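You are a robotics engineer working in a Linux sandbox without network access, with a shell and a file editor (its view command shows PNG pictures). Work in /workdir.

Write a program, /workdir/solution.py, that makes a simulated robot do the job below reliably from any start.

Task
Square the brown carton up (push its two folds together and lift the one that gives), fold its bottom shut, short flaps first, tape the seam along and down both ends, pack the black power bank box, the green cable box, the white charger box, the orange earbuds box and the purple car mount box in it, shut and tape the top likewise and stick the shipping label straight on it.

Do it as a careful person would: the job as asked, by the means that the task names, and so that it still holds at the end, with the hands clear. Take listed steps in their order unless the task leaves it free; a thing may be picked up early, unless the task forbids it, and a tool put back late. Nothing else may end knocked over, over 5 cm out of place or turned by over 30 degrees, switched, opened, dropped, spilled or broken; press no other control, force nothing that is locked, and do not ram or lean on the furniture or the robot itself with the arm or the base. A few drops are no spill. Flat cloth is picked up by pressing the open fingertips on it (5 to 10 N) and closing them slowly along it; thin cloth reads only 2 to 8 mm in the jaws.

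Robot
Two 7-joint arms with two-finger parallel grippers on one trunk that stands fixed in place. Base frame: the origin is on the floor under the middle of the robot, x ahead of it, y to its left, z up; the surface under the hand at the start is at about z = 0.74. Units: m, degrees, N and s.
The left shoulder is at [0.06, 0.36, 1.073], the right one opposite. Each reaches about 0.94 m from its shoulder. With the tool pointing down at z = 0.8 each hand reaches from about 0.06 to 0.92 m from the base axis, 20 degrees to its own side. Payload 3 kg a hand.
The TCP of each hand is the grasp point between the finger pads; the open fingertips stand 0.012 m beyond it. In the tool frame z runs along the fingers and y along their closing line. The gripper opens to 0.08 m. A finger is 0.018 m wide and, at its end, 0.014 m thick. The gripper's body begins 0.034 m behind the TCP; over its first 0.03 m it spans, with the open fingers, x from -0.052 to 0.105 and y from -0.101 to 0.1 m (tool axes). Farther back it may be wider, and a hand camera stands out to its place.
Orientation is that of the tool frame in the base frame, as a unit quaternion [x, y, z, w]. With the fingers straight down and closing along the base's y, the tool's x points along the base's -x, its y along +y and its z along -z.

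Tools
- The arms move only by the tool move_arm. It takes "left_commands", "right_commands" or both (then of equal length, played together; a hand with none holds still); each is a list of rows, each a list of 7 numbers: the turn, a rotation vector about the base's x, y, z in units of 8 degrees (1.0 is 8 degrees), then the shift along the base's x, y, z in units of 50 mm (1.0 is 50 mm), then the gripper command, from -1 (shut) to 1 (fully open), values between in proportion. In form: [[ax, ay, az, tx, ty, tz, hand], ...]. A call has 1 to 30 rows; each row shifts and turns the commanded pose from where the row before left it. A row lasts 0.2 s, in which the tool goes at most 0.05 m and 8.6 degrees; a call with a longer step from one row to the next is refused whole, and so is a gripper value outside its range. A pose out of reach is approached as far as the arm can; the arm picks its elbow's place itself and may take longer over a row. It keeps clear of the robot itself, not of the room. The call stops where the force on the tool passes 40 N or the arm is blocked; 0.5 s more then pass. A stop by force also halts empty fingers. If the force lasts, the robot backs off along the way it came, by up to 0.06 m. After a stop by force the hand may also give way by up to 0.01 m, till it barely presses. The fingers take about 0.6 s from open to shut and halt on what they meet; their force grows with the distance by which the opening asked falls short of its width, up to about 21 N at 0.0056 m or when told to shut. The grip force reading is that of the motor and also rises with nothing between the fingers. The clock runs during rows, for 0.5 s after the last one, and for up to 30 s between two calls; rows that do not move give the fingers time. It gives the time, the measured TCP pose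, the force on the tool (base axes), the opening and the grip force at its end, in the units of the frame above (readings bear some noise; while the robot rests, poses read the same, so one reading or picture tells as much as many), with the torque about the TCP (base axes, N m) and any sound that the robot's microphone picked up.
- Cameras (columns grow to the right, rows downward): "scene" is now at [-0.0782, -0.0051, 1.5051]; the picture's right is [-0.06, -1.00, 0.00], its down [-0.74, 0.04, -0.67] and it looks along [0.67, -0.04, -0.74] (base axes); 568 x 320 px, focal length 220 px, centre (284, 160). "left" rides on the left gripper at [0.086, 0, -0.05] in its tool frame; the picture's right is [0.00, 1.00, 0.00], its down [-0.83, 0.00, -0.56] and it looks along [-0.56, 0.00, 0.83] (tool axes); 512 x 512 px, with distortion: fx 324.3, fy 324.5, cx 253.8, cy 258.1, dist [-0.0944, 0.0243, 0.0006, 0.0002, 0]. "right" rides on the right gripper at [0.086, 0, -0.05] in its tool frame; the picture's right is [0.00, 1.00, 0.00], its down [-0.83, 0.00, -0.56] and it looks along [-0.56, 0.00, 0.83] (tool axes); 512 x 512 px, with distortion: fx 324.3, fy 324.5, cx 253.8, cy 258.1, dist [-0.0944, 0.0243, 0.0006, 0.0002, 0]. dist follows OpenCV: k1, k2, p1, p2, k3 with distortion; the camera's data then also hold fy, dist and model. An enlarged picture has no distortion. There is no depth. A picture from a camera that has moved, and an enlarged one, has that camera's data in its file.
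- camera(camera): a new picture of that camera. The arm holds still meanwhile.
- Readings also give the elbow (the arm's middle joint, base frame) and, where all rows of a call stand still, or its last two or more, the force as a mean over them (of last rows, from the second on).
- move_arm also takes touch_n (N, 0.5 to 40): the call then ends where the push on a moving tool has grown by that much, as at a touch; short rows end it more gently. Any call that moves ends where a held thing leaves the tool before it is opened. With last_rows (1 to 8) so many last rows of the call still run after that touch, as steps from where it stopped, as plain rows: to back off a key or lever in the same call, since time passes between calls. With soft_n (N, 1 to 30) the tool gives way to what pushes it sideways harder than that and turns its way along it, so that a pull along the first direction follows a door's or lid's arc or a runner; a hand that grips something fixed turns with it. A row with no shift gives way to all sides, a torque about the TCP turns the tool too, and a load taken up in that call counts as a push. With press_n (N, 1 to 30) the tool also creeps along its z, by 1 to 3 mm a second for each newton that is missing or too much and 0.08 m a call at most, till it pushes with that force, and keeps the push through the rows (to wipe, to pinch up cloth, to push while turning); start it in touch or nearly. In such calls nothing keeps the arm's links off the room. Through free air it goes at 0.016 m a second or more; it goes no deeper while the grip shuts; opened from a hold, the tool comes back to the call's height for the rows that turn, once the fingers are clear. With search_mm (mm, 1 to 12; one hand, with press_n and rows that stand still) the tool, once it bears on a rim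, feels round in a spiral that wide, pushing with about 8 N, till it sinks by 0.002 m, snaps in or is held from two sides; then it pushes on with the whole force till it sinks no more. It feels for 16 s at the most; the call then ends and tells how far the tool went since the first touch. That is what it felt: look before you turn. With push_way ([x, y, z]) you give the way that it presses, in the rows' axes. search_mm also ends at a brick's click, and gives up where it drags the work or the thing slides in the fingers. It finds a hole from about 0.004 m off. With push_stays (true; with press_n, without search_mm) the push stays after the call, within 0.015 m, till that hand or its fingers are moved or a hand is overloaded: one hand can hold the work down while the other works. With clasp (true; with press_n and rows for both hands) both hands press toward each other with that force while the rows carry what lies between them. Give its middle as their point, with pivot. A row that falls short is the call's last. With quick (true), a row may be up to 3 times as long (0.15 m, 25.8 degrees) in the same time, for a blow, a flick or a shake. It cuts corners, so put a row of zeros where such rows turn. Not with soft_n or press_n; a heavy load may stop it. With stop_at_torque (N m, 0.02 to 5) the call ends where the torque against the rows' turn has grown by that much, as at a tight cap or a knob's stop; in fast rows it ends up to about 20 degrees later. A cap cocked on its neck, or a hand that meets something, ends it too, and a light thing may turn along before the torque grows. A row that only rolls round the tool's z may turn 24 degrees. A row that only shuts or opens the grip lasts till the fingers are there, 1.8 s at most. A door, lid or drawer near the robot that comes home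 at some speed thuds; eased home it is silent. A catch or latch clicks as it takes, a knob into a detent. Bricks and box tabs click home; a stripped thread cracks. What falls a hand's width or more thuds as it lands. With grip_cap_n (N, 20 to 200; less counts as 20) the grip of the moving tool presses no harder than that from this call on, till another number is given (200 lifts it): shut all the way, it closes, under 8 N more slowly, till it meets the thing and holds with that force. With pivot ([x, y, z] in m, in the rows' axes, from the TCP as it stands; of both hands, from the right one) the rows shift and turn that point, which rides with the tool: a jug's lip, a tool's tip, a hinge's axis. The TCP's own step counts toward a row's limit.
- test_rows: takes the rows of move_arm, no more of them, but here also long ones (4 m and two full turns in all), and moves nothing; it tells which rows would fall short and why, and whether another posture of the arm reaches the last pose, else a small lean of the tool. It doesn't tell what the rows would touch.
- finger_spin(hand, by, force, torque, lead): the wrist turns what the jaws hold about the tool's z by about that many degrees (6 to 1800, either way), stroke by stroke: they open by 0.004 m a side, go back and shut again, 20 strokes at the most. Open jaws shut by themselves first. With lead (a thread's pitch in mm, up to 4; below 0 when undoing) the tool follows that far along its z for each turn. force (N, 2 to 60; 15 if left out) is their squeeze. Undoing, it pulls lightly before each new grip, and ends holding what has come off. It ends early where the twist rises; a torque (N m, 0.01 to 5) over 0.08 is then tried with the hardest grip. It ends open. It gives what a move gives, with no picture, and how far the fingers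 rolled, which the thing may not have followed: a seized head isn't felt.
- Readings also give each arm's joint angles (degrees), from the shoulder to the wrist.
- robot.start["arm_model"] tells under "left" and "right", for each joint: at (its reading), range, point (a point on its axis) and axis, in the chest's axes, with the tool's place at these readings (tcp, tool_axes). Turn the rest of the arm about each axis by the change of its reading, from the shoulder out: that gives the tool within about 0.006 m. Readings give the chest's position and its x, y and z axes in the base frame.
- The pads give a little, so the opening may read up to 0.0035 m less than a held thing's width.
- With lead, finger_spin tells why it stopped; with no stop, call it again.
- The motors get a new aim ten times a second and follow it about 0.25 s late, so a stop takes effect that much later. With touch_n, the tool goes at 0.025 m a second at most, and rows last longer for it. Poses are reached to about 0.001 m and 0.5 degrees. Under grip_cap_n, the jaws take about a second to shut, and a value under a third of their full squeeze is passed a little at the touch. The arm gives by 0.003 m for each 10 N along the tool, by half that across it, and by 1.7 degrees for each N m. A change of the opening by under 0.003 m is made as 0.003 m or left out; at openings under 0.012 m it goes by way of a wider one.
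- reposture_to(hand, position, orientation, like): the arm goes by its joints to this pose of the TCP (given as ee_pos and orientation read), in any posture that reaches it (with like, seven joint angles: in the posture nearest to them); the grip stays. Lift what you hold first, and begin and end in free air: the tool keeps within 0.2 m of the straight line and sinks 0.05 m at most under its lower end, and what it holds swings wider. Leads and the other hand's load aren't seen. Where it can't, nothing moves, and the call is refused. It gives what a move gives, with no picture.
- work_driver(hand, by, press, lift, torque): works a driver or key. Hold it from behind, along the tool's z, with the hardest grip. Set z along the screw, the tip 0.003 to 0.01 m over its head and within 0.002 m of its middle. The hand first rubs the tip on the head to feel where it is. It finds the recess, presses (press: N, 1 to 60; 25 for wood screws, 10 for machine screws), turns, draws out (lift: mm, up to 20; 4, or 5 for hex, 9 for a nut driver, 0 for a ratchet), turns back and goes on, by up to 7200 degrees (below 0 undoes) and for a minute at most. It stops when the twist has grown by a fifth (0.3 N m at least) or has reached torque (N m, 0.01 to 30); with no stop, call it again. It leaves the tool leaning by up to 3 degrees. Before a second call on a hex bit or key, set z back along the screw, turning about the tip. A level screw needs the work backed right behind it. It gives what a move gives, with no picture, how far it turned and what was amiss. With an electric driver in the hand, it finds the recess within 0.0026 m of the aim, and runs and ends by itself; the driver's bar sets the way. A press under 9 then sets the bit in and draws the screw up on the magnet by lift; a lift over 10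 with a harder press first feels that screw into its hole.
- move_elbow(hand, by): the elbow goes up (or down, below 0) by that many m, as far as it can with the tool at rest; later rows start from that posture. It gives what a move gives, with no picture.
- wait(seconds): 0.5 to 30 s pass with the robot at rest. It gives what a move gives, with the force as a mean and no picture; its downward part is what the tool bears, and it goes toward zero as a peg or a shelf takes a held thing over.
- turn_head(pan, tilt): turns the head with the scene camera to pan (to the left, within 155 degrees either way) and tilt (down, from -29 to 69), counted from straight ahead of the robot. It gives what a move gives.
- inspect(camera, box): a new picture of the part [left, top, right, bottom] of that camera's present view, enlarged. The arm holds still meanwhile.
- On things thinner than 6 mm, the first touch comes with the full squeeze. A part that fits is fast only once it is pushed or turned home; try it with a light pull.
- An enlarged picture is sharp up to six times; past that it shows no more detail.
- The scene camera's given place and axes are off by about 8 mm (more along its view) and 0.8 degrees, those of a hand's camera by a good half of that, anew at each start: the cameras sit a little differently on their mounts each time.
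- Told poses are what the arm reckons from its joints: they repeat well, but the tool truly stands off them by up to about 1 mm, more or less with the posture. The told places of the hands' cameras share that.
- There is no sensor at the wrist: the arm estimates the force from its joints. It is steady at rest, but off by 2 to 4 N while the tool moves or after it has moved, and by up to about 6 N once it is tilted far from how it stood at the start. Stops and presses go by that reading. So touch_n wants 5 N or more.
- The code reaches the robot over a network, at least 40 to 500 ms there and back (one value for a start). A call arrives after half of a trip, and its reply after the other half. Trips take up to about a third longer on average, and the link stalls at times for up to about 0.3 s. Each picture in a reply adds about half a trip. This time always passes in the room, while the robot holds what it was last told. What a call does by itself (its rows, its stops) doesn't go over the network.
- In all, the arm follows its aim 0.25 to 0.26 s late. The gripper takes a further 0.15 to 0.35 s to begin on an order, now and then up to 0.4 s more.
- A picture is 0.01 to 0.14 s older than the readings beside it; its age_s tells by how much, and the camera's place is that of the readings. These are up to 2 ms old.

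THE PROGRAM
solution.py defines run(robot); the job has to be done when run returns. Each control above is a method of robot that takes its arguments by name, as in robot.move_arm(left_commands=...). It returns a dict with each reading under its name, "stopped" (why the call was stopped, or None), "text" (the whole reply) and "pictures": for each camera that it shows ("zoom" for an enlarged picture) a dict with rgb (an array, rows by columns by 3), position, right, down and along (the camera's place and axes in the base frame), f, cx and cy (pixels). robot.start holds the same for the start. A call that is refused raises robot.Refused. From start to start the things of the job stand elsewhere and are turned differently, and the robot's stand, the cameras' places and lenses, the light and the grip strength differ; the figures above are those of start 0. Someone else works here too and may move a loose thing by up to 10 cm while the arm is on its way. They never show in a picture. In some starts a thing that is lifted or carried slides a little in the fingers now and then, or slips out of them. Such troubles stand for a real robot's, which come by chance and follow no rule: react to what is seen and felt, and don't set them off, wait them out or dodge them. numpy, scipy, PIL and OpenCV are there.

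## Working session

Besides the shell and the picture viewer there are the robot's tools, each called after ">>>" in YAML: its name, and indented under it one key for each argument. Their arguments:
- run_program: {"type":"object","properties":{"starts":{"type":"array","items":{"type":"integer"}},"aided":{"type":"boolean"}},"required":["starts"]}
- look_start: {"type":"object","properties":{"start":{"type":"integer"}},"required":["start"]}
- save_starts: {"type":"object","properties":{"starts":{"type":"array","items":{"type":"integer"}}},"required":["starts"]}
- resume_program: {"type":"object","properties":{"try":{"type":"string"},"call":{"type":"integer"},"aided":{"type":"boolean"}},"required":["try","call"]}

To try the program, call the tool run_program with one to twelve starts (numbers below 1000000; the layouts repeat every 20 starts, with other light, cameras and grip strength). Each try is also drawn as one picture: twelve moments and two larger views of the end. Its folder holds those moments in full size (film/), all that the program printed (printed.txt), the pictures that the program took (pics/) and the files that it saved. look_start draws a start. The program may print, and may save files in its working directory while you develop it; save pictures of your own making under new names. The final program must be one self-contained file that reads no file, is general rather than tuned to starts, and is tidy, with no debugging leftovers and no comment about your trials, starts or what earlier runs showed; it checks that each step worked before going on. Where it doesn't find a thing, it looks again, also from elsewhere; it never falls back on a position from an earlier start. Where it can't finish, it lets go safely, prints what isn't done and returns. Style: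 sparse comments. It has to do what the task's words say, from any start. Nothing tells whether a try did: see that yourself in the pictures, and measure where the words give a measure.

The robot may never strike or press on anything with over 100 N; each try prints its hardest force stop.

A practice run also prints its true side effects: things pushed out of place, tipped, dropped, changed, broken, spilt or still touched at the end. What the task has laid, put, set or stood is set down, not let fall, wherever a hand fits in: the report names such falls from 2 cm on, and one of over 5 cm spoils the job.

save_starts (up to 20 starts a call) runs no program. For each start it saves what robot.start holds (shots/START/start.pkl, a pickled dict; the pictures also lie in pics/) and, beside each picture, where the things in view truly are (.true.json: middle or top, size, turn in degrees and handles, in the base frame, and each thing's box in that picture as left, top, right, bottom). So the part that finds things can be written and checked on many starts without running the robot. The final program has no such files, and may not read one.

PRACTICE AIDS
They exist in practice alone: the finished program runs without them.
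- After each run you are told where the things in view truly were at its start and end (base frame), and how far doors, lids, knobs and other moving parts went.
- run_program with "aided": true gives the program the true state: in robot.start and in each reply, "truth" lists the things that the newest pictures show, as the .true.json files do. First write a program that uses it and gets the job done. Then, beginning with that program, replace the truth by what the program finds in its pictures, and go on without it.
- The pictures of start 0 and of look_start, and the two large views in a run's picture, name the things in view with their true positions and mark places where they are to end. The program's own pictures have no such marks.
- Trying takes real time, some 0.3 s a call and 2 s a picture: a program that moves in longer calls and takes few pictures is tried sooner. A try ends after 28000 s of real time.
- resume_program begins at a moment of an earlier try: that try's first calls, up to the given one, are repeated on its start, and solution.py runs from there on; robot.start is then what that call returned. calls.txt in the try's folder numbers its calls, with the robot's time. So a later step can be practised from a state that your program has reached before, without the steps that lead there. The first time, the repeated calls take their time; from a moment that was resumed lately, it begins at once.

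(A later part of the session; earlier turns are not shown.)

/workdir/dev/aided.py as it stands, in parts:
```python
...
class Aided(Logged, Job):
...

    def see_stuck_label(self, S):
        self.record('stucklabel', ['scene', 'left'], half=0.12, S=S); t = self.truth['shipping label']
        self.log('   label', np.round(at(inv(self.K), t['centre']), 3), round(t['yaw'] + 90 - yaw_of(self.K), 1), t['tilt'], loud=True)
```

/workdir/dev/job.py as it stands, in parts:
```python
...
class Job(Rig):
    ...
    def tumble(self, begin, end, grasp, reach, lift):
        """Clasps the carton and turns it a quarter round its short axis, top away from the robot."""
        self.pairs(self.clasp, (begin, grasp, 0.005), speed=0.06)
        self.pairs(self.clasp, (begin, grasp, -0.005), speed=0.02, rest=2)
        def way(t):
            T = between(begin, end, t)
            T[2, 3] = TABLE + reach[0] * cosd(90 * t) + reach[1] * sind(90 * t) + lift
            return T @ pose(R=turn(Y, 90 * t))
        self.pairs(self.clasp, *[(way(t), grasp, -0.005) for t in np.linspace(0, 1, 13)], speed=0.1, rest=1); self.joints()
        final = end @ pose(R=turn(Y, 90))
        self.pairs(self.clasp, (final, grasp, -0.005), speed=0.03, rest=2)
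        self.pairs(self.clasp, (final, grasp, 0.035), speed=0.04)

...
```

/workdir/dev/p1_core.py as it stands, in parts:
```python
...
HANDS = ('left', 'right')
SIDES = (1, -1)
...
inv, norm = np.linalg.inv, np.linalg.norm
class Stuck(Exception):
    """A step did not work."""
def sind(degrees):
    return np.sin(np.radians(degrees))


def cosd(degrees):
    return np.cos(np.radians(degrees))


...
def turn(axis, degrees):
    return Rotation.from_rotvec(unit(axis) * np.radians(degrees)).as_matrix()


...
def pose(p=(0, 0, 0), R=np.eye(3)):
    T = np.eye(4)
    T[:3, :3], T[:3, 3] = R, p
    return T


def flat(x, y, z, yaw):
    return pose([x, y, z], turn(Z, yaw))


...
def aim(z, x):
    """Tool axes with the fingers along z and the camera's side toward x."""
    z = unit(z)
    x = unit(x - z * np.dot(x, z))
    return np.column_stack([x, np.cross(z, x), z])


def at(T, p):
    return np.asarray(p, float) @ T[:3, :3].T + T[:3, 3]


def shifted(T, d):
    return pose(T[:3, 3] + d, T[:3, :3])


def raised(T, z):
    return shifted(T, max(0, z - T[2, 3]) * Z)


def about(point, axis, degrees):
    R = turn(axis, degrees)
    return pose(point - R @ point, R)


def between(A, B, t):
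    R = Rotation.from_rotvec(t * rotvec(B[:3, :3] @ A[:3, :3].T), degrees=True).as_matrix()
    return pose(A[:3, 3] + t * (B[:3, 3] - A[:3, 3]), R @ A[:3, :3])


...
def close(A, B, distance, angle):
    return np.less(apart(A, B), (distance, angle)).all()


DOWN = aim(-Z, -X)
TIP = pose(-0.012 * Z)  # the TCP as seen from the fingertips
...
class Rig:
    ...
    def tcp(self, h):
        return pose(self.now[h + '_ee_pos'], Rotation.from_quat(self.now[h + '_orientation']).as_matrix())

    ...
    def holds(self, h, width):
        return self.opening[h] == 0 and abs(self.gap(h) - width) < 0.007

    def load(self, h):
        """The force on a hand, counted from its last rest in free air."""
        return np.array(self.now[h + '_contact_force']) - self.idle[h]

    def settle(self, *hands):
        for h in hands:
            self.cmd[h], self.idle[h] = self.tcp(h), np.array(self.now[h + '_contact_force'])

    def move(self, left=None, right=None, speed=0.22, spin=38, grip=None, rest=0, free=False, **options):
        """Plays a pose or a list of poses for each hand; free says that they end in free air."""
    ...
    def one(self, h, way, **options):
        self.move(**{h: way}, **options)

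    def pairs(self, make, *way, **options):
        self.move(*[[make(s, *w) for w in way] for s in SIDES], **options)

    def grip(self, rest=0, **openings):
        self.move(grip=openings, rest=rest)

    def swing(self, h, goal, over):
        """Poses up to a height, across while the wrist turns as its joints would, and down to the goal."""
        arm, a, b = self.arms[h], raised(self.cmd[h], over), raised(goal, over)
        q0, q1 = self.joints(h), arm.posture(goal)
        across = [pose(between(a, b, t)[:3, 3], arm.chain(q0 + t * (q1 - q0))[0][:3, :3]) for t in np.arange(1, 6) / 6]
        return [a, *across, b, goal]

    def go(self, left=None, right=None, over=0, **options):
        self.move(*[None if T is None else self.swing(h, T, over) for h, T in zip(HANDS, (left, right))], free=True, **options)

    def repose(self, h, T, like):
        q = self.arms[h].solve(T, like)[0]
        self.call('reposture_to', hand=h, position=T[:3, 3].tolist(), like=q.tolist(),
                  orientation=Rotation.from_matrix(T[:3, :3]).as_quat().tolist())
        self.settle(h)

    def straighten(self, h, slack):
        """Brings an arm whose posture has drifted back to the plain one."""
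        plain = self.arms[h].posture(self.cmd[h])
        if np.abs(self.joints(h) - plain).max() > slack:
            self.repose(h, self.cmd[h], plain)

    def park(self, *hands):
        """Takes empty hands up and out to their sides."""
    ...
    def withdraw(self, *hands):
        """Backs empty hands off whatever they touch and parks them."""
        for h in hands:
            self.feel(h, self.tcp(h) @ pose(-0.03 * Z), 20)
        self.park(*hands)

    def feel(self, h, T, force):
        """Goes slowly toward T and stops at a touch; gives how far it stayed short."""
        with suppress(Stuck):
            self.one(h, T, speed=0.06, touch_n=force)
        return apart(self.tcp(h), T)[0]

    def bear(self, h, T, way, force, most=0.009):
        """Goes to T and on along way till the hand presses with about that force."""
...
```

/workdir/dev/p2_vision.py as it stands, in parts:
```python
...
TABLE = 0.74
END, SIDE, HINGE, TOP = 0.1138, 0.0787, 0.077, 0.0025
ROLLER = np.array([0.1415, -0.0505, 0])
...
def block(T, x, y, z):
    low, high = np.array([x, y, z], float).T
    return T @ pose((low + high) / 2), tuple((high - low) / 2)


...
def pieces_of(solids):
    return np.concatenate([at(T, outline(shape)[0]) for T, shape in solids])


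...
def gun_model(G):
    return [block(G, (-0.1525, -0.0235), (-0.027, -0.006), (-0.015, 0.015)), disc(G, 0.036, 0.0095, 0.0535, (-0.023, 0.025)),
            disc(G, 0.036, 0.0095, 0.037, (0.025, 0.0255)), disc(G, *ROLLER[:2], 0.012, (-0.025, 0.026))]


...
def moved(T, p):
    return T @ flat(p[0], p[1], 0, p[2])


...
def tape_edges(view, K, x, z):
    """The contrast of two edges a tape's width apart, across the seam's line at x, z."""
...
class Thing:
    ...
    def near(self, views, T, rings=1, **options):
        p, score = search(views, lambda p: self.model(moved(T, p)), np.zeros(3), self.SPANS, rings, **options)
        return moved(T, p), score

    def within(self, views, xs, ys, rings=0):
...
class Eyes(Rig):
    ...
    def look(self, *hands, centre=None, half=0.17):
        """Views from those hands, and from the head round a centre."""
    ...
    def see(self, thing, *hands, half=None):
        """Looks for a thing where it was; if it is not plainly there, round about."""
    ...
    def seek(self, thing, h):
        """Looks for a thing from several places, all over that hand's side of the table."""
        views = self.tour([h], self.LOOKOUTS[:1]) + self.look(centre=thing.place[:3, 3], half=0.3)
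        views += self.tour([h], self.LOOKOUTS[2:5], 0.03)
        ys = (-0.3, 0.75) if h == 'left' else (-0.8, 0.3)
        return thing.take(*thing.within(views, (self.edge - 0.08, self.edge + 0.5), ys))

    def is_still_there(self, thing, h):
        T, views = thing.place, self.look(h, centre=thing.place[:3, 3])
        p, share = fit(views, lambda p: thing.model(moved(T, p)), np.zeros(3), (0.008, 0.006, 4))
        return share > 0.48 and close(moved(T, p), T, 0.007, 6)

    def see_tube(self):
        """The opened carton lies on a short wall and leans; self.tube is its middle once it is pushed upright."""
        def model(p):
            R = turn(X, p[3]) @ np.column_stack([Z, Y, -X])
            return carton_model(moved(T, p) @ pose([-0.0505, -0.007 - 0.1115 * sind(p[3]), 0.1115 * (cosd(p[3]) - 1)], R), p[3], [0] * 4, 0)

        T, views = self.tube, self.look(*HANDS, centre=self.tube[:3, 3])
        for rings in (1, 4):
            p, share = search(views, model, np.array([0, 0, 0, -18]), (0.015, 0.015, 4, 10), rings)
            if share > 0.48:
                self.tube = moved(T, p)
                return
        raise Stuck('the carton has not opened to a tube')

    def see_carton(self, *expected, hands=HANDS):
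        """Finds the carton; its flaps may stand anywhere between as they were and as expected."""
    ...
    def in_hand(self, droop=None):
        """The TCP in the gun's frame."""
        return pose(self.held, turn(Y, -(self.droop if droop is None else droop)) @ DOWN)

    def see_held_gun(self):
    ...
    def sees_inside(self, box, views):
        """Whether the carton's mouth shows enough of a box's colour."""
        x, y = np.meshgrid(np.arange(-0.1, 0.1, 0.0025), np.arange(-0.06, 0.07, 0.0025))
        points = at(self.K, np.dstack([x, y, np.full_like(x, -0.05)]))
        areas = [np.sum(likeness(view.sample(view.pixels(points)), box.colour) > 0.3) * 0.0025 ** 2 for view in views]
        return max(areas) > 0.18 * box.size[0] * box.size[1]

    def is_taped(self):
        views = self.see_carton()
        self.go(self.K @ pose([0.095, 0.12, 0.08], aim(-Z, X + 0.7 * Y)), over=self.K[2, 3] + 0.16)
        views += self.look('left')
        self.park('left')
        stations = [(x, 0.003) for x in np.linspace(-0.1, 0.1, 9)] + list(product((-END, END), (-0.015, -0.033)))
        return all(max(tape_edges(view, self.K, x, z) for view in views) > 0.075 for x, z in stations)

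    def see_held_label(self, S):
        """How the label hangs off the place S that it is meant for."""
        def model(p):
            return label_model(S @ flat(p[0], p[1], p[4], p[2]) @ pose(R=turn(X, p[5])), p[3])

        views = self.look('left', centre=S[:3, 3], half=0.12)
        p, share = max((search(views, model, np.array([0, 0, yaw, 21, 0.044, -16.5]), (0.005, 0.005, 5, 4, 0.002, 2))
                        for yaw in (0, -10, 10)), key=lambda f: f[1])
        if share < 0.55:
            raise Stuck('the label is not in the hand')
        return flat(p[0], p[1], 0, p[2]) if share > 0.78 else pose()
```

```bash
cd /workdir; cat > dev/p3_job.py <<'E'
from p2_vision import *

SKEW = -10  # the carton's turn while it is folded, packed and taped at its far end
PITCH = 27  # the lean of the hand that packs
# for each box: the hand's roll when it lets go, the height of what it is laid on, and how far under its top it is held
STOWAGE = dict(black=(22, 0, 0.003), green=(-18, 0.0105, 0), white=(0, -0.003, 0.003),
               orange=(22, 0.028, 0.003), purple=(0, 0.028, 0.003))


def persist(step, recover, tries=3):
    for _ in range(tries - 1):
        try:
            return step()
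        except Stuck as why:
            print(f'Trying again: {why}')
            recover()
    return step()


class Job(Eyes):
    def __init__(self, robot):
        super().__init__(robot)
        self.taken, self.home, self.mark = {}, None, np.zeros(6)

    def local(self, T, d):
        return shifted(T, self.K[:3, :3] @ d)

    def squeeze(self, across):
        return (self.load('left') - self.load('right')) @ across / 2

    def station(self, z):
        """Where the carton is worked on: clear of the leaflet, and with its far end in reach."""
        return flat(min(self.edge + (0.12 if z > TABLE + 0.12 else 0.105), 0.58), self.lane, z, SKEW)

    def step_back(self, *expected):
        self.withdraw(*HANDS)
        self.see_carton(*expected)

    def seize(self, h, thing, hold, opening, over):
        """Hovers over a thing, makes sure of its place and shuts the hand on it."""
        tried = pose()
        for trial in range(7):
            grasp = hold(thing.place)
            self.go(**{h: shifted(grasp, 0.078 * Z)}, over=over, grip={h: opening})
            try:
                self.see(thing, h, half=0.17)
            except Stuck:
                self.seek(thing, h)
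                continue
            if close(hold(thing.place), grasp, 0.03, 15):
                grasp = hold(thing.place)
                self.one(h, shifted(grasp, 0.05 * Z), speed=0.1, rest=1)
                if self.feel(h, grasp, 9 + 2 * trial) < 0.007 and (close(grasp, tried, 0.004, 3) or self.is_still_there(thing, h)):
                    self.one(h, grasp, speed=0.03)
                    self.move(grip={h: 0}, rest=4, grip_cap_n=200)
                    return grasp
                self.one(h, shifted(grasp, 0.078 * Z), speed=0.1)
                tried = grasp
        raise Stuck(f'the hand does not get round the {thing.name}')

    def put_back(self, h):
        """Sets what a hand holds down where it was taken."""
        spot = self.taken.pop(h)
        self.feel(h, raised(self.cmd[h], 1.0), 20)
        self.go(**{h: shifted(spot, 0.04 * Z)}, over=1.0)
        self.feel(h, spot, 9)
        self.grip(**{h: self.gap(h) + 0.02}, rest=2)

    def let_go(self):
        for h in list(self.taken):
            with suppress(Stuck):
                self.put_back(h)
        with suppress(Stuck):
            self.return_gun()
        for h in HANDS:
            with suppress(Stuck):
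                self.withdraw(h)

    # ---- squaring up

    def centre_blank(self):
        def press(s, C, z):
            return C @ pose([0, -0.075 + s * 0.12, z + 0.0235 - 0.0015 * s], aim(-Z, s * Y))

        goal = flat(self.edge + 0.13, self.bound - 0.148, TABLE, 0)
        self.go(*[press(s, self.blank.place, 0.1) for s in SIDES], over=0.95, grip=dict(left=0.04, right=0.04))
        for trial in range(5):
            C = self.see(self.blank, *HANDS, half=0.22)
            if close(C, goal, 0.005 + 0.002 * trial, 2):
                return
            self.pairs(press, (C, 0.1), (C, 0.012), speed=0.15, free=True)
            self.pairs(press, (C, -0.003), speed=0.04, rest=2)
            self.pairs(press, *[(between(C, goal, t), -0.003) for t in (0.25, 0.5, 0.75, 1)], speed=0.06, rest=1)
            self.pairs(press, (goal, 0.1), free=True)
            self.blank.place = goal
        raise Stuck('the flat carton does not slide to a free place')

    def open_blank(self):
        self.centre_blank()
        C, tight = self.blank.place, -0.001

        def folds(s, opened, rolled, slid=0, out=0, up=0):
            """A finger's side on one of the two folds, while the tube opens and rolls over its right fold."""
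            if s > 0:
                p = [0, 0.218 * cosd(rolled), 0.218 * sind(rolled) + 0.004]
                tilt, deep = max(0, opened - rolled - 37), 0.0095
            else:
                p = [0, -0.149 * cosd(opened - rolled), 0.149 * sind(opened - rolled) + 0.003]
                tilt = np.interp(opened, [10, 30], [-6, 0]) + max(0, rolled - 35)
                deep = np.interp(opened, [14, 45], [0.0115, 0.006])
            p = np.add(p, [-0.01, -0.108 + 0.127 * slid + s * (out + tight * (opened < 65)), up])
            return C @ pose(p, turn(X, -s * tilt) @ aim(-Z, s * Y)) @ pose([0.009, 0, -deep])

        self.pairs(folds, (0, 0, 0, 0.01, 0.07), (0, 0, 0, 0.01, 0.012), speed=0.15, free=True)
        self.pairs(folds, (0, 0, 0, 0.01), (0, 0), speed=0.03, rest=2)
        while (lack := 8.5 - self.squeeze(C[:3, 1])) > 1.2 and tight > -0.006:
            tight -= min(lack / 2700, 0.002)
            self.pairs(folds, (0, 0), speed=0.03, rest=2)
        self.pairs(folds, (8, 8), (14, 11), (22, 13), speed=0.04, rest=2)
        if self.squeeze(C[:3, 1]) < 5:
            raise Stuck('the fingers slid off the folds')
        self.pairs(folds, (30, 15), (38, 17), (45, 19), (53, 22), (60, 24), (70, 27), (80, 30), (90, 34), (98, 38, 0.1),
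                   (106, 43, 0.2), (114, 48, 0.3), (122, 53, 0.4), (130, 57, 0.5), (134, 60, 0.5), speed=0.065, rest=20)
        self.pairs(folds, (125, 63, 0.6), (115, 67, 0.7), (105, 71, 0.85), (96, 74, 1), (88, 76, 1), speed=0.07, rest=1)
        self.move(shifted(self.cmd['left'], 0.05 * Y), shifted(self.cmd['right'], -0.03 * Y), speed=0.04)
        self.move(shifted(self.cmd['left'], [0, 0.04, 0.02]), shifted(self.cmd['right'], [0, -0.01, 0.14]), free=True)
        return self.see_tube(C @ pose([0, -0.061, END]))

    @staticmethod
    def clasp(s, frame, grasp, out):
        """A hand whose fingertips meet a long wall."""
        x, z, roll, pitch = grasp
        return frame @ pose([x, s * (SIDE + out), z], turn(Y, roll) @ turn(X, s * pitch) @ aim(-s * Y, Z)) @ TIP

    def tumble(self, begin, end, grasp, reach, lift):
        """Clasps the carton and turns it a quarter round its short axis, top away from the robot."""
        def way(t):
            T = between(begin, end, t)
            T[2, 3] = TABLE + reach[0] * cosd(90 * t) + reach[1] * sind(90 * t) + lift
            return T @ pose(R=turn(Y, 90 * t))

        self.pairs(self.clasp, (begin, grasp, 0.022), speed=0.1, free=True)
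        self.pairs(self.clasp, (begin, grasp, 0.004), speed=0.05)
        for out in (-0.005, -0.007, -0.009):
            self.pairs(self.clasp, (begin, grasp, out), speed=0.02, rest=2)
            if self.squeeze(begin[:3, 1]) > 6:
                break
        else:
            raise Stuck('the carton is not between the hands')
        final = end @ pose(R=turn(Y, 90))
        self.pairs(self.clasp, *[(way(t), grasp, out) for t in np.linspace(0, 1, 13)], speed=0.1, rest=1)
        self.pairs(self.clasp, (final, grasp, out), speed=0.03, rest=2)
        self.pairs(self.clasp, (final, grasp, 0.035), speed=0.04, free=True)

    def square_up(self):
        tube, grasp = persist(self.open_blank, partial(self.withdraw, *HANDS)), (-0.005, 0.045, -90, 0)
        near = [self.clasp(1, tube, grasp, 0.11), self.clasp(-1, tube, grasp, 0.03)]
        self.move(*[[shifted(T, 0.05 * Z), T] for T in near], grip=dict(left=0.06, right=0.06))
        end = self.station(TABLE + 0.127)
        self.tumble(tube, end, grasp, (END, 0.127), 0.015)
        self.K, self.flaps = end @ pose(0.05 * Z), [0, 0, 0, 0]
        self.see_carton()

    # ---- folding

    def fold_shorts(self):
        def hand(s, x, z):
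            lean = about(np.array([-s * (x - 0.047), 0, z]), Y, -7 if s > 0 else 2)
            return self.K @ lean @ pose([-s * x, 0, z], aim(-Z, s * Y)) @ TIP

        self.go(*[hand(s, 0.142, 0.103) for s in SIDES], over=self.K[2, 3] + 0.143, grip=dict(left=0, right=0))
        self.pairs(hand, (0.142, 0.06), (0.131, 0.06), speed=0.1)
        for gap in (0.03, 0.055, 0.08):
            self.grip(left=gap, right=gap)
        self.pairs(hand, (0.121, 0.044), (0.116, 0.029), (0.116, 0.009), (0.12, 0.001), (0.127, -0.004), (0.127, -0.018),
                   speed=0.06, rest=12)
        self.pairs(hand, (0.127, 0.1))
        self.move(*[self.local(self.cmd[h], [0, s * 0.17, 0.02]) for h, s in zip(HANDS, SIDES)], free=True)
        self.see_carton(*self.flaps[:2], 64, 64)
        if min(self.flaps[2:]) < 45:
            raise Stuck('a short flap stays up')

    def fold_longs(self):
        """Ends with the left hand holding both long flaps down."""
        def tips(z):
            return self.K @ pose([0, 0.04, z], aim(-Z, Y)) @ TIP

        def right(a, lift=0, r=0.0725):
            off = np.interp(a, [35, 50, 60, 70, 80, 90], [0, 0.002, 0.0036, 0.006, 0.007, 0.003])
            tilt = np.interp(a, [0, 35, 50, 60, 70, 80, 90], [12, 34, 38, 42, 45, 48, 50])
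            p = [0.085, r * sind(a) - off * cosd(a) - HINGE, r * cosd(a) + off * sind(a) + lift]
            return self.K @ pose(p, aim([0, sind(tilt), -cosd(tilt)], -Y)) @ TIP

        def left(a, lift=0):
            r = np.interp(a, [50, 90], [0.0725, 0.077])
            return self.K @ pose([-0.07, HINGE - r * sind(a), r * cosd(a) + lift], DOWN) @ TIP

        rest = self.flaps[1] - 1
        self.go(self.local(tips(0.12), 0.13 * Y), self.local(right(rest, 0.05), -0.1 * Y), grip=dict(left=0.08, right=0))
        if rest < 30:
            # the short flaps have to be held level while the first long one passes over their edges
            self.move(tips(0.1), right(rest, 0.03), free=True)
            self.move([tips(0.04), tips(-0.007)], speed=0.08, rest=2)
            self.move(right=[right(a) for a in np.linspace(rest, 35, 9)], speed=0.04, rest=1)
            self.move([tips(0.01), self.local(tips(0.1), [-0.04, 0.003, 0]), self.local(tips(0.1), [-0.06, 0.12, 0.01])])
        else:
            self.move(right=right(rest, 0.03), free=True)
        self.move(right=[right(a) for a in np.linspace(max(rest, 40), 90, 11)] + [right(90, r=0.066)], speed=0.05, rest=1)
        self.go(self.local(left(self.flaps[0], 0.035), 0.1 * Y), grip=dict(left=0))
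        self.move(left(self.flaps[0], 0.035), free=True)
        self.see_carton(self.flaps[0], 90, 90, 90)
        rest = self.flaps[0]
        self.move([left(rest, 0.015)] + [left(a) for a in np.linspace(rest, 84, 13)] + [left(90, 0.002)], speed=0.045, rest=1)
        self.grip(left=0.02, rest=2)
        self.cmd['left'] = self.tcp('left')
        self.bear('left', left(90, 0.001), -Z, 10)
        self.move(right=[self.local(self.cmd['right'], d) for d in ([0, -0.02, 0.03], [0, -0.15, 0.09])], speed=0.15, free=True)
        self.see_carton(90, 90)
        if min(self.flaps[:2]) < 75:
            raise Stuck('a long flap stays up')

    def shut_longs(self):
        persist(self.fold_longs, partial(self.step_back, 55, 55))

    def shut_bottom(self):
        persist(self.fold_shorts, self.step_back)
        self.shut_longs()

    def shut_top(self):
        persist(self.fold_shorts, self.step_back)
        persist(self.unsplay, self.step_back)
        self.shut_longs()

    # ---- taping

    def rolling(self, x, z, lean, twist=0, frame=None, droop=None):
        """The TCP for a roller at x, z, a handle that leans toward +x, and a gun that has twisted so far in the jaws."""
        R = np.column_stack([-Z, X, -Y]) @ turn(Z, -lean)
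        G = (self.K if frame is None else frame) @ pose([x, 0, z], R) @ pose(-ROLLER)
        return G @ about(self.held, Z, -twist) @ self.in_hand(droop)

    def carry(self, goal):
        """Brings the gun to a pose, low over the table."""
        gun = pieces_of([solid for sag in (0, 20) for solid in gun_model(inv(self.in_hand(self.droop + sag)))])
        body = pieces_of([block(pose(), (-0.05, 0.03), (-0.103, 0.103), (-0.11, -0.034))])
        way = [shifted(T, Z * max(0, TABLE + 0.02 - at(T, gun)[..., 2].min(), TABLE + 0.095 - at(T, body)[..., 2].min()))
               for T in self.swing('right', goal, 0)[1:-1]]
        self.move(right=way, free=True, grip_cap_n=200)

    def on_gun(self, G, roll, droop):
        return G @ pose(self.held, turn(X, roll) @ self.in_hand(droop)[:3, :3])

    def take_gun(self):
        self.park('right')
        self.held, self.droop = np.array([-0.033, -0.0165, 0.001]), -9
        self.seize('right', self.gun, lambda G: self.on_gun(G, -10, -9), 0.055, 0.86)
        self.home = self.gun.place if self.home is None else self.home
        self.move(right=shifted(self.on_gun(self.gun.place, 0, -9), 0.08 * Z), speed=0.06, rest=1)
        spot = flat(np.clip(self.home[0, 3], 0.52, 0.6), self.home[1, 3] - 0.02, TABLE, -45)

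        def stand(z, droop):
            return self.rolling(0, 0, -10, frame=spot @ pose(z * Z, turn(X, -22)), droop=droop)

        self.carry(stand(0.06, 0))
        self.see_held_gun()
        for _ in range(3):
            if self.droop < -4:
                break
            # the gun sags in the jaws: stand it on its roller and turn the hand back
            self.move(right=stand(0.032, self.droop), speed=0.1, free=True)
            self.bear('right', stand(0.018, self.droop), -Z, 8)
            pressed = self.cmd['right'] @ inv(stand(0, self.droop))
            self.move(right=pressed @ stand(0, -8), spin=25, rest=2, grip_cap_n=22)
            self.move(right=stand(0.06, -8), speed=0.06, free=True, grip_cap_n=200)
            self.droop = -9
            self.see_held_gun()
        self.carry(self.local(self.rolling(END + 0.026, -0.04, 45), -0.14 * Y))
        self.see_held_gun()

    def return_gun(self):
        if self.home is None or not self.holds('right', 0.022):
            return
        spot = shifted(self.on_gun(self.home, -5, 0), 0.007 * Z)
        if at(inv(self.K), self.cmd['right'][:3, 3])[1] > -0.1:
            self.feel('right', self.local(self.cmd['right'], 0.025 * turn(Y, self.mark[2]) @ Z), 25)
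            self.move(right=raised(self.cmd['right'], self.K[2, 3] + 0.2), grip_cap_n=200)
            self.move(right=self.local(self.cmd['right'], [0.1 * (self.mark[0] < 0), -0.15, 0.03]))
        self.carry(shifted(spot, 0.08 * Z))
        self.move(right=shifted(spot, 0.04 * Z), speed=0.1, rest=1)
        self.feel('right', spot, 15)
        self.grip(right=0.05, rest=3)
        self.move(right=shifted(spot, 0.1 * Z), speed=0.1, free=True)
        self.gun.place = self.home

    def stow_gun(self):
        """Sees to it that the gun lies where it was, also after it has slipped from the hand."""
        for _ in range(3):
            with suppress(Stuck):
                self.return_gun()
            try:
                self.see(self.gun, 'right', half=0.17)
            except Stuck:
                self.withdraw('right')
                self.seek(self.gun, 'right')
            if close(self.gun.place, self.home, 0.03, 15):
                return self.park('right')
            self.held, self.droop = np.array([-0.033, -0.0165, 0.001]), -9
            self.seize('right', self.gun, lambda G: self.on_gun(G, -10, -9), 0.055, 0.86)
            self.feel('right', shifted(self.on_gun(self.gun.place, 0, -9), 0.06 * Z), 30)
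        raise Stuck('the tape gun is not back in its place')

    def track(self, *marks, speed=0.035):
        """Leads the roller through marks: x and z on the carton, its normal there, lean, twist and clearance."""
        way = []
        for mark in marks:
            a, b = self.mark, np.r_[mark, [0] * (6 - len(mark))]
            n = int(max(abs(b - a)[2] / 15, abs(b - a)[3] / 5)) + 1
            for x, z, normal, lean, twist, clear in np.linspace(a, b, n + 1)[1:]:
                way.append(self.rolling(x + (0.01 + clear) * sind(normal), z + (0.01 + clear) * cosd(normal), lean, twist))
            self.mark = b
        self.move(right=way, speed=speed, spin=26, rest=2)
        return self.heard

    def twist(self):
        return max(0, self.gap('right') - self.slack) / 0.00031

    def tape_far_end(self):
        self.mark = np.array([END, -0.058, 90, 45, 0, 0.016])
        start = self.rolling(END + 0.026, -0.058, 45)
        self.move(right=[self.local(start, [0, -0.12, 0.01]), start], speed=0.12, free=True, grip_cap_n=22)
        self.slack = self.gap('right')
        for twist in np.arange(2, 9):
            self.track((END, -0.058, 90, 45, twist))
            if self.twist() > 1:
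                break
        for _ in range(3):
            twist += 1.5
            if self.track((END, -0.04, 90, 45, twist)).strip().endswith('rip'):
                break
            self.track((END, -0.058, 90, 45, twist + 1))
        self.track((END, TOP, 90, 40, twist + 2.5))
        self.track((END, TOP, 90, 35, twist + 2.5, 0.002), (END, TOP, 30, 25, 2, 0.012), (END - 0.007, TOP, 0, 25, 0, 0.014))
        self.settle('right')
        self.see_held_gun()
        twist = self.twist()
        self.track((END - 0.007, TOP, 0, 25, twist, 0.012), (END - 0.007, TOP, 0, 25, twist, -0.002))
        heard = self.track((END - 0.025, TOP, 0, 25, -2, -0.001)) + self.track((0.03, TOP, 0, 22, -3.5))
        self.track((0.03, TOP, 0, 22, -3.5, 0.004), (0.036, TOP, 0, 20, 0, 0.012))
        if 'rip' not in heard:
            raise Stuck('no tape comes off the gun')

    def press_seam(self):
        hold = self.K @ pose([-0.07, 0, 0], DOWN) @ TIP
        self.go(shifted(hold, 0.014 * Z))
        self.move(grip=dict(left=0.06), rest=2, free=True)
        self.bear('left', hold, -Z, 12)

    def slide(self, goal, *hands):
        """Drags the carton by the left hand's press on it."""
        way = [between(self.K, goal, t) @ inv(self.K) for t in (0.33, 0.67, 1)]
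        self.move(**{h: [T @ self.cmd[h] for T in way] for h in hands}, speed=0.06, rest=2)
        self.K = goal

    def side_press(self, z):
        return self.K @ pose([0, 0.06, z + 0.005], aim([0, -sind(25), -cosd(25)], Y)) @ TIP

    def make_room(self):
        """Slides the half-taped carton away from the trunk and moves the left hand off the seam."""
        self.press_seam()
        self.slide(flat(min(0.62, self.edge + 0.275), min(0.07, self.bound - 0.12), self.K[2, 3], 0), *HANDS)
        self.move([shifted(self.cmd['left'], 0.04 * Z), self.local(self.cmd['left'], [0, 0.13, 0.04])])
        self.go(self.local(self.side_press(0.04), [-0.03, 0.07, 0]), grip=dict(left=0.07))
        self.see_carton()
        self.move(self.side_press(0.015), speed=0.12, free=True)
        self.bear('left', self.side_press(0), -Z, 14)
        self.settle('right')
        self.see_held_gun()

    def tape_near_end(self):
        self.track((0.05, TOP, 0, 22, 0, 0.012), (0.05, TOP, 0, 22, -2.5))
        self.track((-0.095, TOP, 0, 25, -4))
        self.track((-END, TOP, 0, 22, -4.3), (-END, TOP, -45, 8, -5.3), (-END, TOP, -90, -8, -6.3))
        heard = self.track((-END, -0.005, -90, -22, -7), (-END, -0.012, -90, -38, -7.7))
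        heard += self.track((-END, -0.022, -90, -60, -8.7), (-END, -0.032, -90, -66, -9.7))
        if 'rip' not in heard:
            # the tape has lost the wall at the corner: roll it on again
            self.track((-END, -0.032, -90, -76, -11), (-END, -0.012, -90, -76, -11.5))
            self.track((-END, -0.032, -90, -72, -12))
        self.track((-END, -0.06, -90, -62, -12))
        for lean in (-52, -47, -43, -39, -35):
            if 'snap' in self.track((-END, -0.06, -90, lean, -12)):
                break
        self.move(right=[self.rolling(-0.15, -0.055, -40, -6), self.rolling(-0.15, 0.04, -35, -6)], speed=0.1, free=True, grip_cap_n=200)
        self.mark[2] = 0

    def seal(self):
        """Tapes the seam that the left hand holds shut; does it over if the tape does not show all along."""
        for _ in range(3):
            if not close(self.K, self.station(self.K[2, 3]), 0.03, 8):
                self.slide(self.station(self.K[2, 3]), 'left')
                self.see_carton()
            persist(self.take_gun, self.stow_gun, 5)
            try:
                self.tape_far_end()
                self.make_room()
                self.tape_near_end()
            except Stuck as why:
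                print(f'Taping was cut short: {why}')
            self.stow_gun()
            self.withdraw('left')
            along, ends = self.see_tape()
            if all(along + ends):
                return
            if sum(along) > 2:
                self.press_seam()
            else:
                self.shut_longs()
        raise Stuck('the tape does not lie all along the seam')

    # ---- packing

    def flip(self):
        begin, grasp = self.K @ pose(-0.05 * Z), (-0.06, 0.008, -20, 0)
        self.go(*[self.clasp(s, begin, grasp, 0.05) for s in SIDES], over=1.0, grip=dict(left=0.06, right=0.06))
        middle, end = flat(self.edge + 0.2, self.lane, TABLE + END, 0), self.station(TABLE + 0.0525)
        self.tumble(begin, middle, grasp, (0.127, END), 0.012)
        self.pairs(self.clasp, *[(middle, (-0.06 * t, 0.06 - 0.01 * t, 70 - 160 * t, 8 * t), 0.035) for t in np.linspace(0, 1, 5)])
        self.tumble(middle, end, (-0.06, 0.05, -90, 8), (END, 0.0525), 0.012)
        self.move(*[self.local(self.cmd[h], [0, s * 0.03, 0.15]) for h, s in zip(HANDS, SIDES)], free=True)
        self.K, self.flaps = end @ pose(0.0505 * Z), [0, 0, 0, 0]
        self.see_carton()
        persist(self.splay, partial(self.step_back, -20, -20))

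    def splay(self):
        def hand(s, a, lift=0):
            r, tilt = 0.062, np.interp(a, [-18, 0, 40], [17, 10, 0])
            p = [0, s * (0.068 + r * sind(a) - 0.002 * cosd(a)), r * cosd(a) + 0.002 * sind(a) + lift]
            return self.K @ pose(p, turn(X, -s * tilt) @ aim(-Z, s * Y)) @ TIP

        self.go(*[hand(s, -18, 0.045) for s in SIDES], over=0.98, grip=dict(left=0.06, right=0.06))
        self.pairs(hand, (-18,), speed=0.1)
        self.pairs(hand, *[(a,) for a in range(-10, 71, 10)], speed=0.05, rest=5)
        self.pairs(hand, (35, 0.01), (30, 0.07), speed=0.1)
        self.park(*HANDS)
        self.see_carton(-34, -34)
        if max(self.flaps[:2]) > -22:
            raise Stuck('a long flap stays in the way')

    def in_carton(self, roll, z):
        return self.K @ pose([0.064 * sind(roll), 0.018, z - 0.095], turn(Y, -roll) @ turn(X, PITCH) @ aim(-Z, Y))

    def fetch(self, box):
        far = 1 if box.place[0, 3] > 0.6 else -1

        def hold(B):
            B = B @ flat(0, 0, -STOWAGE[box.colour][2], 180 * (B[0, 0] < 0))
            ways = [B @ pose(R=turn(Y, -s * PITCH) @ aim(-Z, s * X)) for s in (far, -far)]
            return next(filter(self.arms['left'].reaches, ways), ways[0])

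        self.move(raised(self.cmd['left'], 0.985))
        self.go(raised(hold(box.place), 0.985), grip=dict(left=0.08))
        self.taken['left'] = grasp = self.seize('left', box, hold, 0.08, 0)
        self.move(shifted(grasp, 0.03 * Z), speed=0.08, rest=1)
        if not self.holds('left', box.size[0]):
            raise Stuck(f'the {box.name} is not in the hand')
        self.go(self.local(self.in_carton(0, 0.25), 0.2 * Y), over=0.985)
        self.straighten('left', 25)

    def stow(self, box):
        (width, _, height), (roll, level, deep), K = box.size, STOWAGE[box.colour], self.K
        self.move(self.in_carton(0, 0.23), free=True)
        self.see_carton(hands=['left'])
        self.K = K if close(K, self.K, 0.007, 3) else self.K
        if not self.holds('left', width):
            raise Stuck(f'the {box.name} has left the hand')
        z = level + (height - deep) * cosd(roll) + width / 2 * abs(sind(roll)) + 0.002 * (box.colour == 'green')
        self.move([self.in_carton(0, 0.23), self.in_carton(0, z + 0.045)], speed=0.12)
        self.move([self.in_carton(roll * k, z + 0.045 - 0.025 * k) for k in (0.33, 0.67, 1)], speed=0.05, spin=25, rest=1)
        if self.feel('left', self.in_carton(roll, z), 7) > 0.016:
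            raise Stuck(f'something is in the way of the {box.name}')
        self.grip(left=0.08 if roll else width + 0.012, rest=1)
        del self.taken['left']
        if roll:
            # the hand's body keeps it from the end walls, so opening jaws push the box there
            top, low = level + height + 0.002, level + 0.03 if level > 0.02 else 0.027
            self.move([self.in_carton(roll * k, top + 0.033) for k in (1, 0.5, 0)], speed=0.06, spin=25)
            self.grip(left=0)
            back = -np.sign(roll) * 10
            self.move([self.in_carton(back, top + 0.025), self.in_carton(back, low), self.in_carton(0, low)], speed=0.05)
            for gap in (0.022, 0.044, 0.066):
                self.grip(left=gap)
        self.move(self.in_carton(0, 0.23), grip=dict(left=0.05) if roll else None, speed=0.15, free=True)

    def pack(self, box):
        for _ in range(5):
            try:
                if not self.holds('left', box.size[0]):
                    self.fetch(box)
                self.stow(box)
            except Stuck as why:
                print(f'Packing was cut short: {why}')
                self.feel('left', raised(self.cmd['left'], 0.985), 30)
                if self.holds('left', box.size[0]):
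                    self.go(self.local(self.in_carton(0, 0.25), 0.2 * Y))
                    self.see_carton()
                    continue
                self.taken.pop('left', None)
                self.go(self.in_carton(0, 0.23), over=0.985, grip=dict(left=0.05))
            if self.sees_inside(box, self.see_carton(hands=['left'])):
                return
        raise Stuck(f'the {box.name} is not in the carton')

    def unsplay(self):
        def hand(s, y, z):
            return self.K @ pose([0, s * y, z], aim(-Z, s * Y)) @ TIP

        self.go(*[hand(s, 0.15, 0.1) for s in SIDES], over=0.98, grip=dict(left=0.06, right=0.06))
        self.pairs(hand, (0.15, 0.048), (0.135, 0.048), speed=0.1)
        self.pairs(hand, (0.088, 0.05), (0.079, 0.05), speed=0.04, rest=5)
        self.pairs(hand, (0.12, 0.05), (0.13, 0.12), speed=0.1, free=True)
        self.see_carton(-7, -7)

    # ---- labelling

    @staticmethod
    def pinch(frame, y, z, pitch):
        return frame @ pose([-0.05, y, z], aim([0, cosd(pitch), -sind(pitch)], -X))

    def take_label(self):
        self.move(right=pose([0.45, -0.5, 1.1], DOWN), grip=dict(right=0.04))
        L = self.see(self.label, 'right', half=0.12)
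        self.repose('right', self.pinch(L, -0.08, 0.12, 35), [-40, 20, 0, 120, 35, 90, -70])
        self.move(right=self.pinch(L, -0.08, 0.001, 35), free=True)
        L = self.see(self.label, 'right', half=0.12)
        self.move(right=[self.pinch(L, -0.08, 0.001, 35), self.pinch(L, -0.031, 0.001, 35), self.pinch(L, -0.031, 0.011, 31)],
                  speed=0.04, rest=1)
        self.move(grip=dict(right=0), rest=3, grip_cap_n=22)
        self.taken['right'] = self.cmd['right']
        self.move(right=self.pinch(L, -0.031, 0.06, 25), speed=0.04)
        self.move(right=self.pinch(L, -0.031, 0.14, 6), speed=0.1, rest=1)

    def stick_label(self):
        S = self.K @ pose([0, -0.036, TOP])

        def thumb(x, z):
            return S @ pose([x, 0, z], DOWN) @ TIP

        def offer():
            self.take_label()
            self.move(right=[self.pinch(S, -0.06, 0.11, 6), self.pinch(S, -0.031, 0.05, 6)], free=True)
            self.go(thumb(0.04, 0.11), over=0.98, grip=dict(left=0.04))
            return S @ inv(self.see_held_label(S))

        F = persist(offer, self.let_go)
        self.move(right=[self.pinch(F, -0.031, 0.05, 6), self.pinch(F, -0.031, 0.025, 6)], speed=0.03, rest=1)
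        self.move(thumb(0.04, 0.012), speed=0.1)
        self.bear('left', thumb(0.04, 0), -Z, 8)
        down = at(inv(S), self.cmd['left'][:3, 3])[2] - 0.012
        del self.taken['right']
        self.move(right=self.pinch(F, -0.031, 0.031, 6), grip=dict(right=0.012), speed=0.01, rest=2)
        self.move(right=self.pinch(F, -0.065, 0.031, 6), speed=0.03, rest=1)
        self.move(right=self.pinch(F, -0.17, 0.1, 10))
        for gap, spots in ((0.04, (0.046, 0.023, 0, -0.023, -0.046)), (0.012, (-0.046, -0.015, 0.015, 0.046))):
            self.move(shifted(self.cmd['left'], 0.012 * Z), speed=0.06)
            self.grip(left=gap)
            for x in spots:
                self.move([thumb(x, 0.01), thumb(x, down)], speed=0.05, rest=2)
                self.move(thumb(x, 0.01), speed=0.06)
        self.move(thumb(0.03, 0.16), grip=dict(left=0.08), free=True)
        self.see_stuck_label(S)
        self.park(*HANDS)

    def steps(self):
        return [('finding the things', self.survey), ('squaring the carton up', self.square_up),
                ('folding its bottom shut', self.shut_bottom), ('taping its bottom', self.seal), ('turning it upright', self.flip),
                *[(f'packing the {box.name}', partial(self.pack, box)) for box in self.boxes],
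                ('folding its top shut', self.shut_top), ('taping its top', self.seal), ('sticking the label on', self.stick_label)]


def run(robot):
    job = Job(robot)
    steps = job.steps()
    while steps:
        try:
            steps[0][1]()
        except (Stuck, ValueError, cv2.error) as why:
            job.let_go()
            print(f'Stopped: {why}. Not done: {", ".join(what for what, _ in steps)}.')
            return
        steps.pop(0)
    print('The carton is packed, taped and labelled.')
E
python3 - <<'E'
s=open('/workdir/dev/p2_vision.py').read()
s=s.replace('''    def see_tube(self):
        """The opened carton lies on a short wall and leans; self.tube is its middle once it is pushed upright."""''','''    def see_tube(self, T):
        """The opened carton lies on a short wall and leans; T is its middle once it is pushed upright."""''')
s=s.replace('''        T, views = self.tube, self.look(*HANDS, centre=self.tube[:3, 3])''','''        views = self.look(*HANDS, centre=T[:3, 3])''')
s=s.replace('''                self.tube = moved(T, p)
                return
''','''                return moved(T, p)
''')
a=s.index("    def is_taped(self):"); b=s.index("    def see_held_label(self, S):")
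s=s[:a]+'''    def see_tape(self):
        """Whether tape shows at each of some spots along the seam, and down the ends."""
        self.flaps[:2] = 50, 50
        views = self.see_carton(90, 90)
        self.go(self.K @ pose([0.095, 0.12, 0.08], aim(-Z, X + 0.7 * Y)), over=self.K[2, 3] + 0.16)
        views += self.look('left')
        self.park('left')
        along, ends = ([max(tape_edges(view, self.K, x, z) for view in views) > 0.075 for x, z in spots]
                       for spots in (product(np.linspace(-0.1, 0.1, 9), [0.003]), product((-END, END), (-0.015, -0.033))))
        if sum(along) > 2:
            self.flaps = [90] * 4
        return along, ends

'''+s[b:]
s+='''
    def see_stuck_label(self, S):
        T, share = self.label.near(self.look('left', centre=S[:3, 3], half=0.12), S)
        if share < 0.55 or not close(T, S, 0.02, 8):
            raise Stuck('the label does not lie straight on the carton')
'''
open('/workdir/dev/p2_vision.py','w').write(s)
E
grep -h "held " runs/090_start{21,25,32,57}/log.txt | head -40 | tr -d '\n' | sed 's/   held//g' | cut -c1-900; echo; grep -h -A1 "stick_label:.*\|take_label:" runs/090_start21/log.txt | cut -c1-170 | head -14; tail -12 runs/090_start21/log.txt | cut -c1-170; W=170 dev/lg 090_start21 16 18 'pack:34[013]|packed|pack:350'
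```

```text
 [-0.0331 -0.0158  0.0067] 4.0 [-0.0328 -0.0154  0.0069] -10.8 [-0.0343 -0.0155  0.007 ] -10.1 [-0.0354 -0.0159  0.0071] -10.7 [-0.0351 -0.016   0.0067] -10.5 [-0.0328 -0.0158  0.0067] -2.0 [-0.0327 -0.0158  0.0064] -8.2 [-0.0333 -0.0156  0.0063] -8.1 [-0.0363 -0.0162  0.0073] -8.9 [-0.0354 -0.0158  0.0068] -9.3 [-0.0318 -0.0169  0.0062] 6.0 [-0.0316 -0.0169  0.0065] -8.1 [-0.0316 -0.0168  0.0063] -7.3 [-0.0339 -0.0169  0.0064] -7.6 [-0.034  -0.0169  0.0067] -8.1 [-0.0316 -0.0172  0.0072] 9.6 [-0.0329 -0.0171  0.0074] -9.0 [-0.032  -0.0166  0.0077] -8.9 [-0.0351 -0.0168  0.0078] -8.6 [-0.0342 -0.0167  0.0078] -8.3 [-0.0325 -0.0178  0.0061] 4.0 [-0.0327 -0.0176  0.0061] -9.3 [-0.0334 -0.0178  0.0054] -9.2 [-0.035  -0.0176  0.0063] -8.7 [-0.0347 -0.0174  0.0059] -9.0 [-0.0326 -0.0176  0.0048] 4.2 [-0.0333 -0.0176  0.0043] -8.9 [-0.0327 -0.0181  0.0041] -8.5 [-0.0345 -0.0178  0.0051] -8.5 [

#390 t810 take_label:376 | r [0.45,-0.5,1.1] e[0,0,0] 0d F[-2.4,1.2,1.7] g40.1 
#391 repose right [-37, 26, -4, 108, 37, 92, -60] [-38, 26, -3, 108, 37, 92, -60] None
#392 t814 take_label:378 | r [0.511,-0.584,0.816] e[0,0,0] 0d F[-0.8,0.5,-1.2] g40.1 q[-38,39,-2,106,38,82,-66] 
#395 t818 take_label:381 | r [0.506,-0.534,0.826] e[-1,0,0] 0d F[0.4,-1.6,-3.0] g40.1 
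#396 t822 take_label:383 | r [0.506,-0.535,0.826] e[0,0,0] 0d F[-0.5,-1.6,-2.1] g0.3 
#397 t824 take_label:384 | r [0.506,-0.534,0.875] e[-1,1,0] 0d F[0.4,-0.1,-2.1] g0.3 
#398 t826 take_label:385 | r [0.506,-0.535,0.955] e[-1,0,0] 0d F[-0.4,0.9,-1.3] g0.3 
== checkpoint s29 call 398
--
#399 t830 stick_label:393 | r [0.55,0.006,0.895] e[0,0,0] 0d F[-0.5,-1.5,-1.1] g0.3 q[-6,35,29,122,99,62,-67] 
#400 t834 stick_label:394 | l [0.641,0.034,0.967] e[0,0,0] 0d F[-0.1,0.1,1.1] g40.1 q[6,29,28,97,-16,58,37] 
   label off [-0.002 -0.002  0.032] 0.8810112052193274 24
#403 t838 stick_label:396 | r [0.551,0.009,0.87] e[0,0,-1] 0d F[1.4,0.7,2.5] g0.3 
#404 t840 stick_label:397 | l [0.641,0.034,0.87] e[1,0,1] 0d F[0.2,-0.5,-0.2] g40.1 
#428 t880 stick_label:408 | l [0.586,0.036,0.868] e[0,0,0] 0d F[1.6,-0.5,-1.4] g11.9 
#429 t882 stick_label:407 | l [0.615,0.035,0.858] e[0,0,4] 0d F[-2.7,2.2,8.0] g12.2 
#430 t884 stick_label:408 | l [0.615,0.035,0.868] e[0,0,0] 0d F[0.4,0.1,-0.2] g11.9 
#431 t886 stick_label:407 | l [0.646,0.034,0.858] e[0,0,4] 0d F[-2.4,1.2,7.6] g12.2 
#432 t888 stick_label:408 | l [0.646,0.034,0.868] e[0,1,0] 0d F[0.5,0.4,-0.6] g11.9 
#433 t890 stick_label:409 | l [0.63,0.034,1.018] e[-1,0,1] 0d F[-0.3,-0.7,-0.5] g79.9 q[4,24,30,97,-13,62,36] 
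   label [-0.003 -0.027  0.002] -0.1 0
#436 t895 park:223 | l [0.42,0.38,1.13] e[0,0,0] 0d F[1.3,1.2,-0.4] g79.9 q[-12,-36,7,144,4,72,-7] | r [0.42,-0.38,1.13] e[0,0,0] 0d F[0.4,2.4,-0.4] g12.2 q[-31,-39,23,14
#437 repose right [-12, -36, 8, 144, 5, 72, -8] [-12, -36, 8, 144, 5, 72, -8] None
== checkpoint s30 call 437
DONE []
#439 t904 views:99 | l [0.701,0.181,0.922] e[1,-1,-1] 0d F[-0.9,-0.9,0.0] g79.9 q[4,30,13,99,-8,51,-126] 
#234 t490 pack:340 | l [0.436,-0.0,0.824] e[0,0,1] 0d F[0.9,-0.2,-0.2] g50.3 
#235 t492 pack:341 | l [0.436,-0.0,0.784] e[0,0,0] 0d F[-0.5,0.3,-0.6] g50.3 
#236 t494 pack:343 | l [0.436,-0.0,0.784] e[0,0,1] 0d F[-0.4,0.1,0.1] g64.3 
   packed white charger box [0.001, 0.021, 0.013] 179 0
#247 t516 pack:340 | l [0.433,-0.003,0.86] e[-1,0,0] 0d F[-0.5,-0.8,-0.2] g50.3 
#248 t519 pack:341 | l [0.458,-0.008,0.819] e[0,-1,-1] 0d F[-0.1,-0.9,0.7] g50.3 
#249 t520 pack:343 | l [0.458,-0.009,0.819] e[0,-1,-1] 0d F[-0.1,-0.9,0.9] g79.9 
#252 t527 pack:350 | l [0.434,-0.004,0.806] e[0,-1,1] 0d F[0.0,0.4,0.7] g0.0 
   packed orange earbuds box [0.073, 0.019, 0.042] 1 0
#266 t554 pack:340 | l [0.436,-0.001,0.855] e[1,0,-1] 0d F[-0.2,0.0,0.3] g48.3 
#267 t556 pack:341 | l [0.436,-0.001,0.816] e[1,0,0] 0d F[-0.1,-0.8,0.0] g48.3 
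#268 t557 pack:343 | l [0.436,-0.001,0.816] e[1,1,0] 0d F[0.1,-0.6,0.5] g62.6 
   packed purple car mount box [0.001, 0.021, 0.046] -1 0
```

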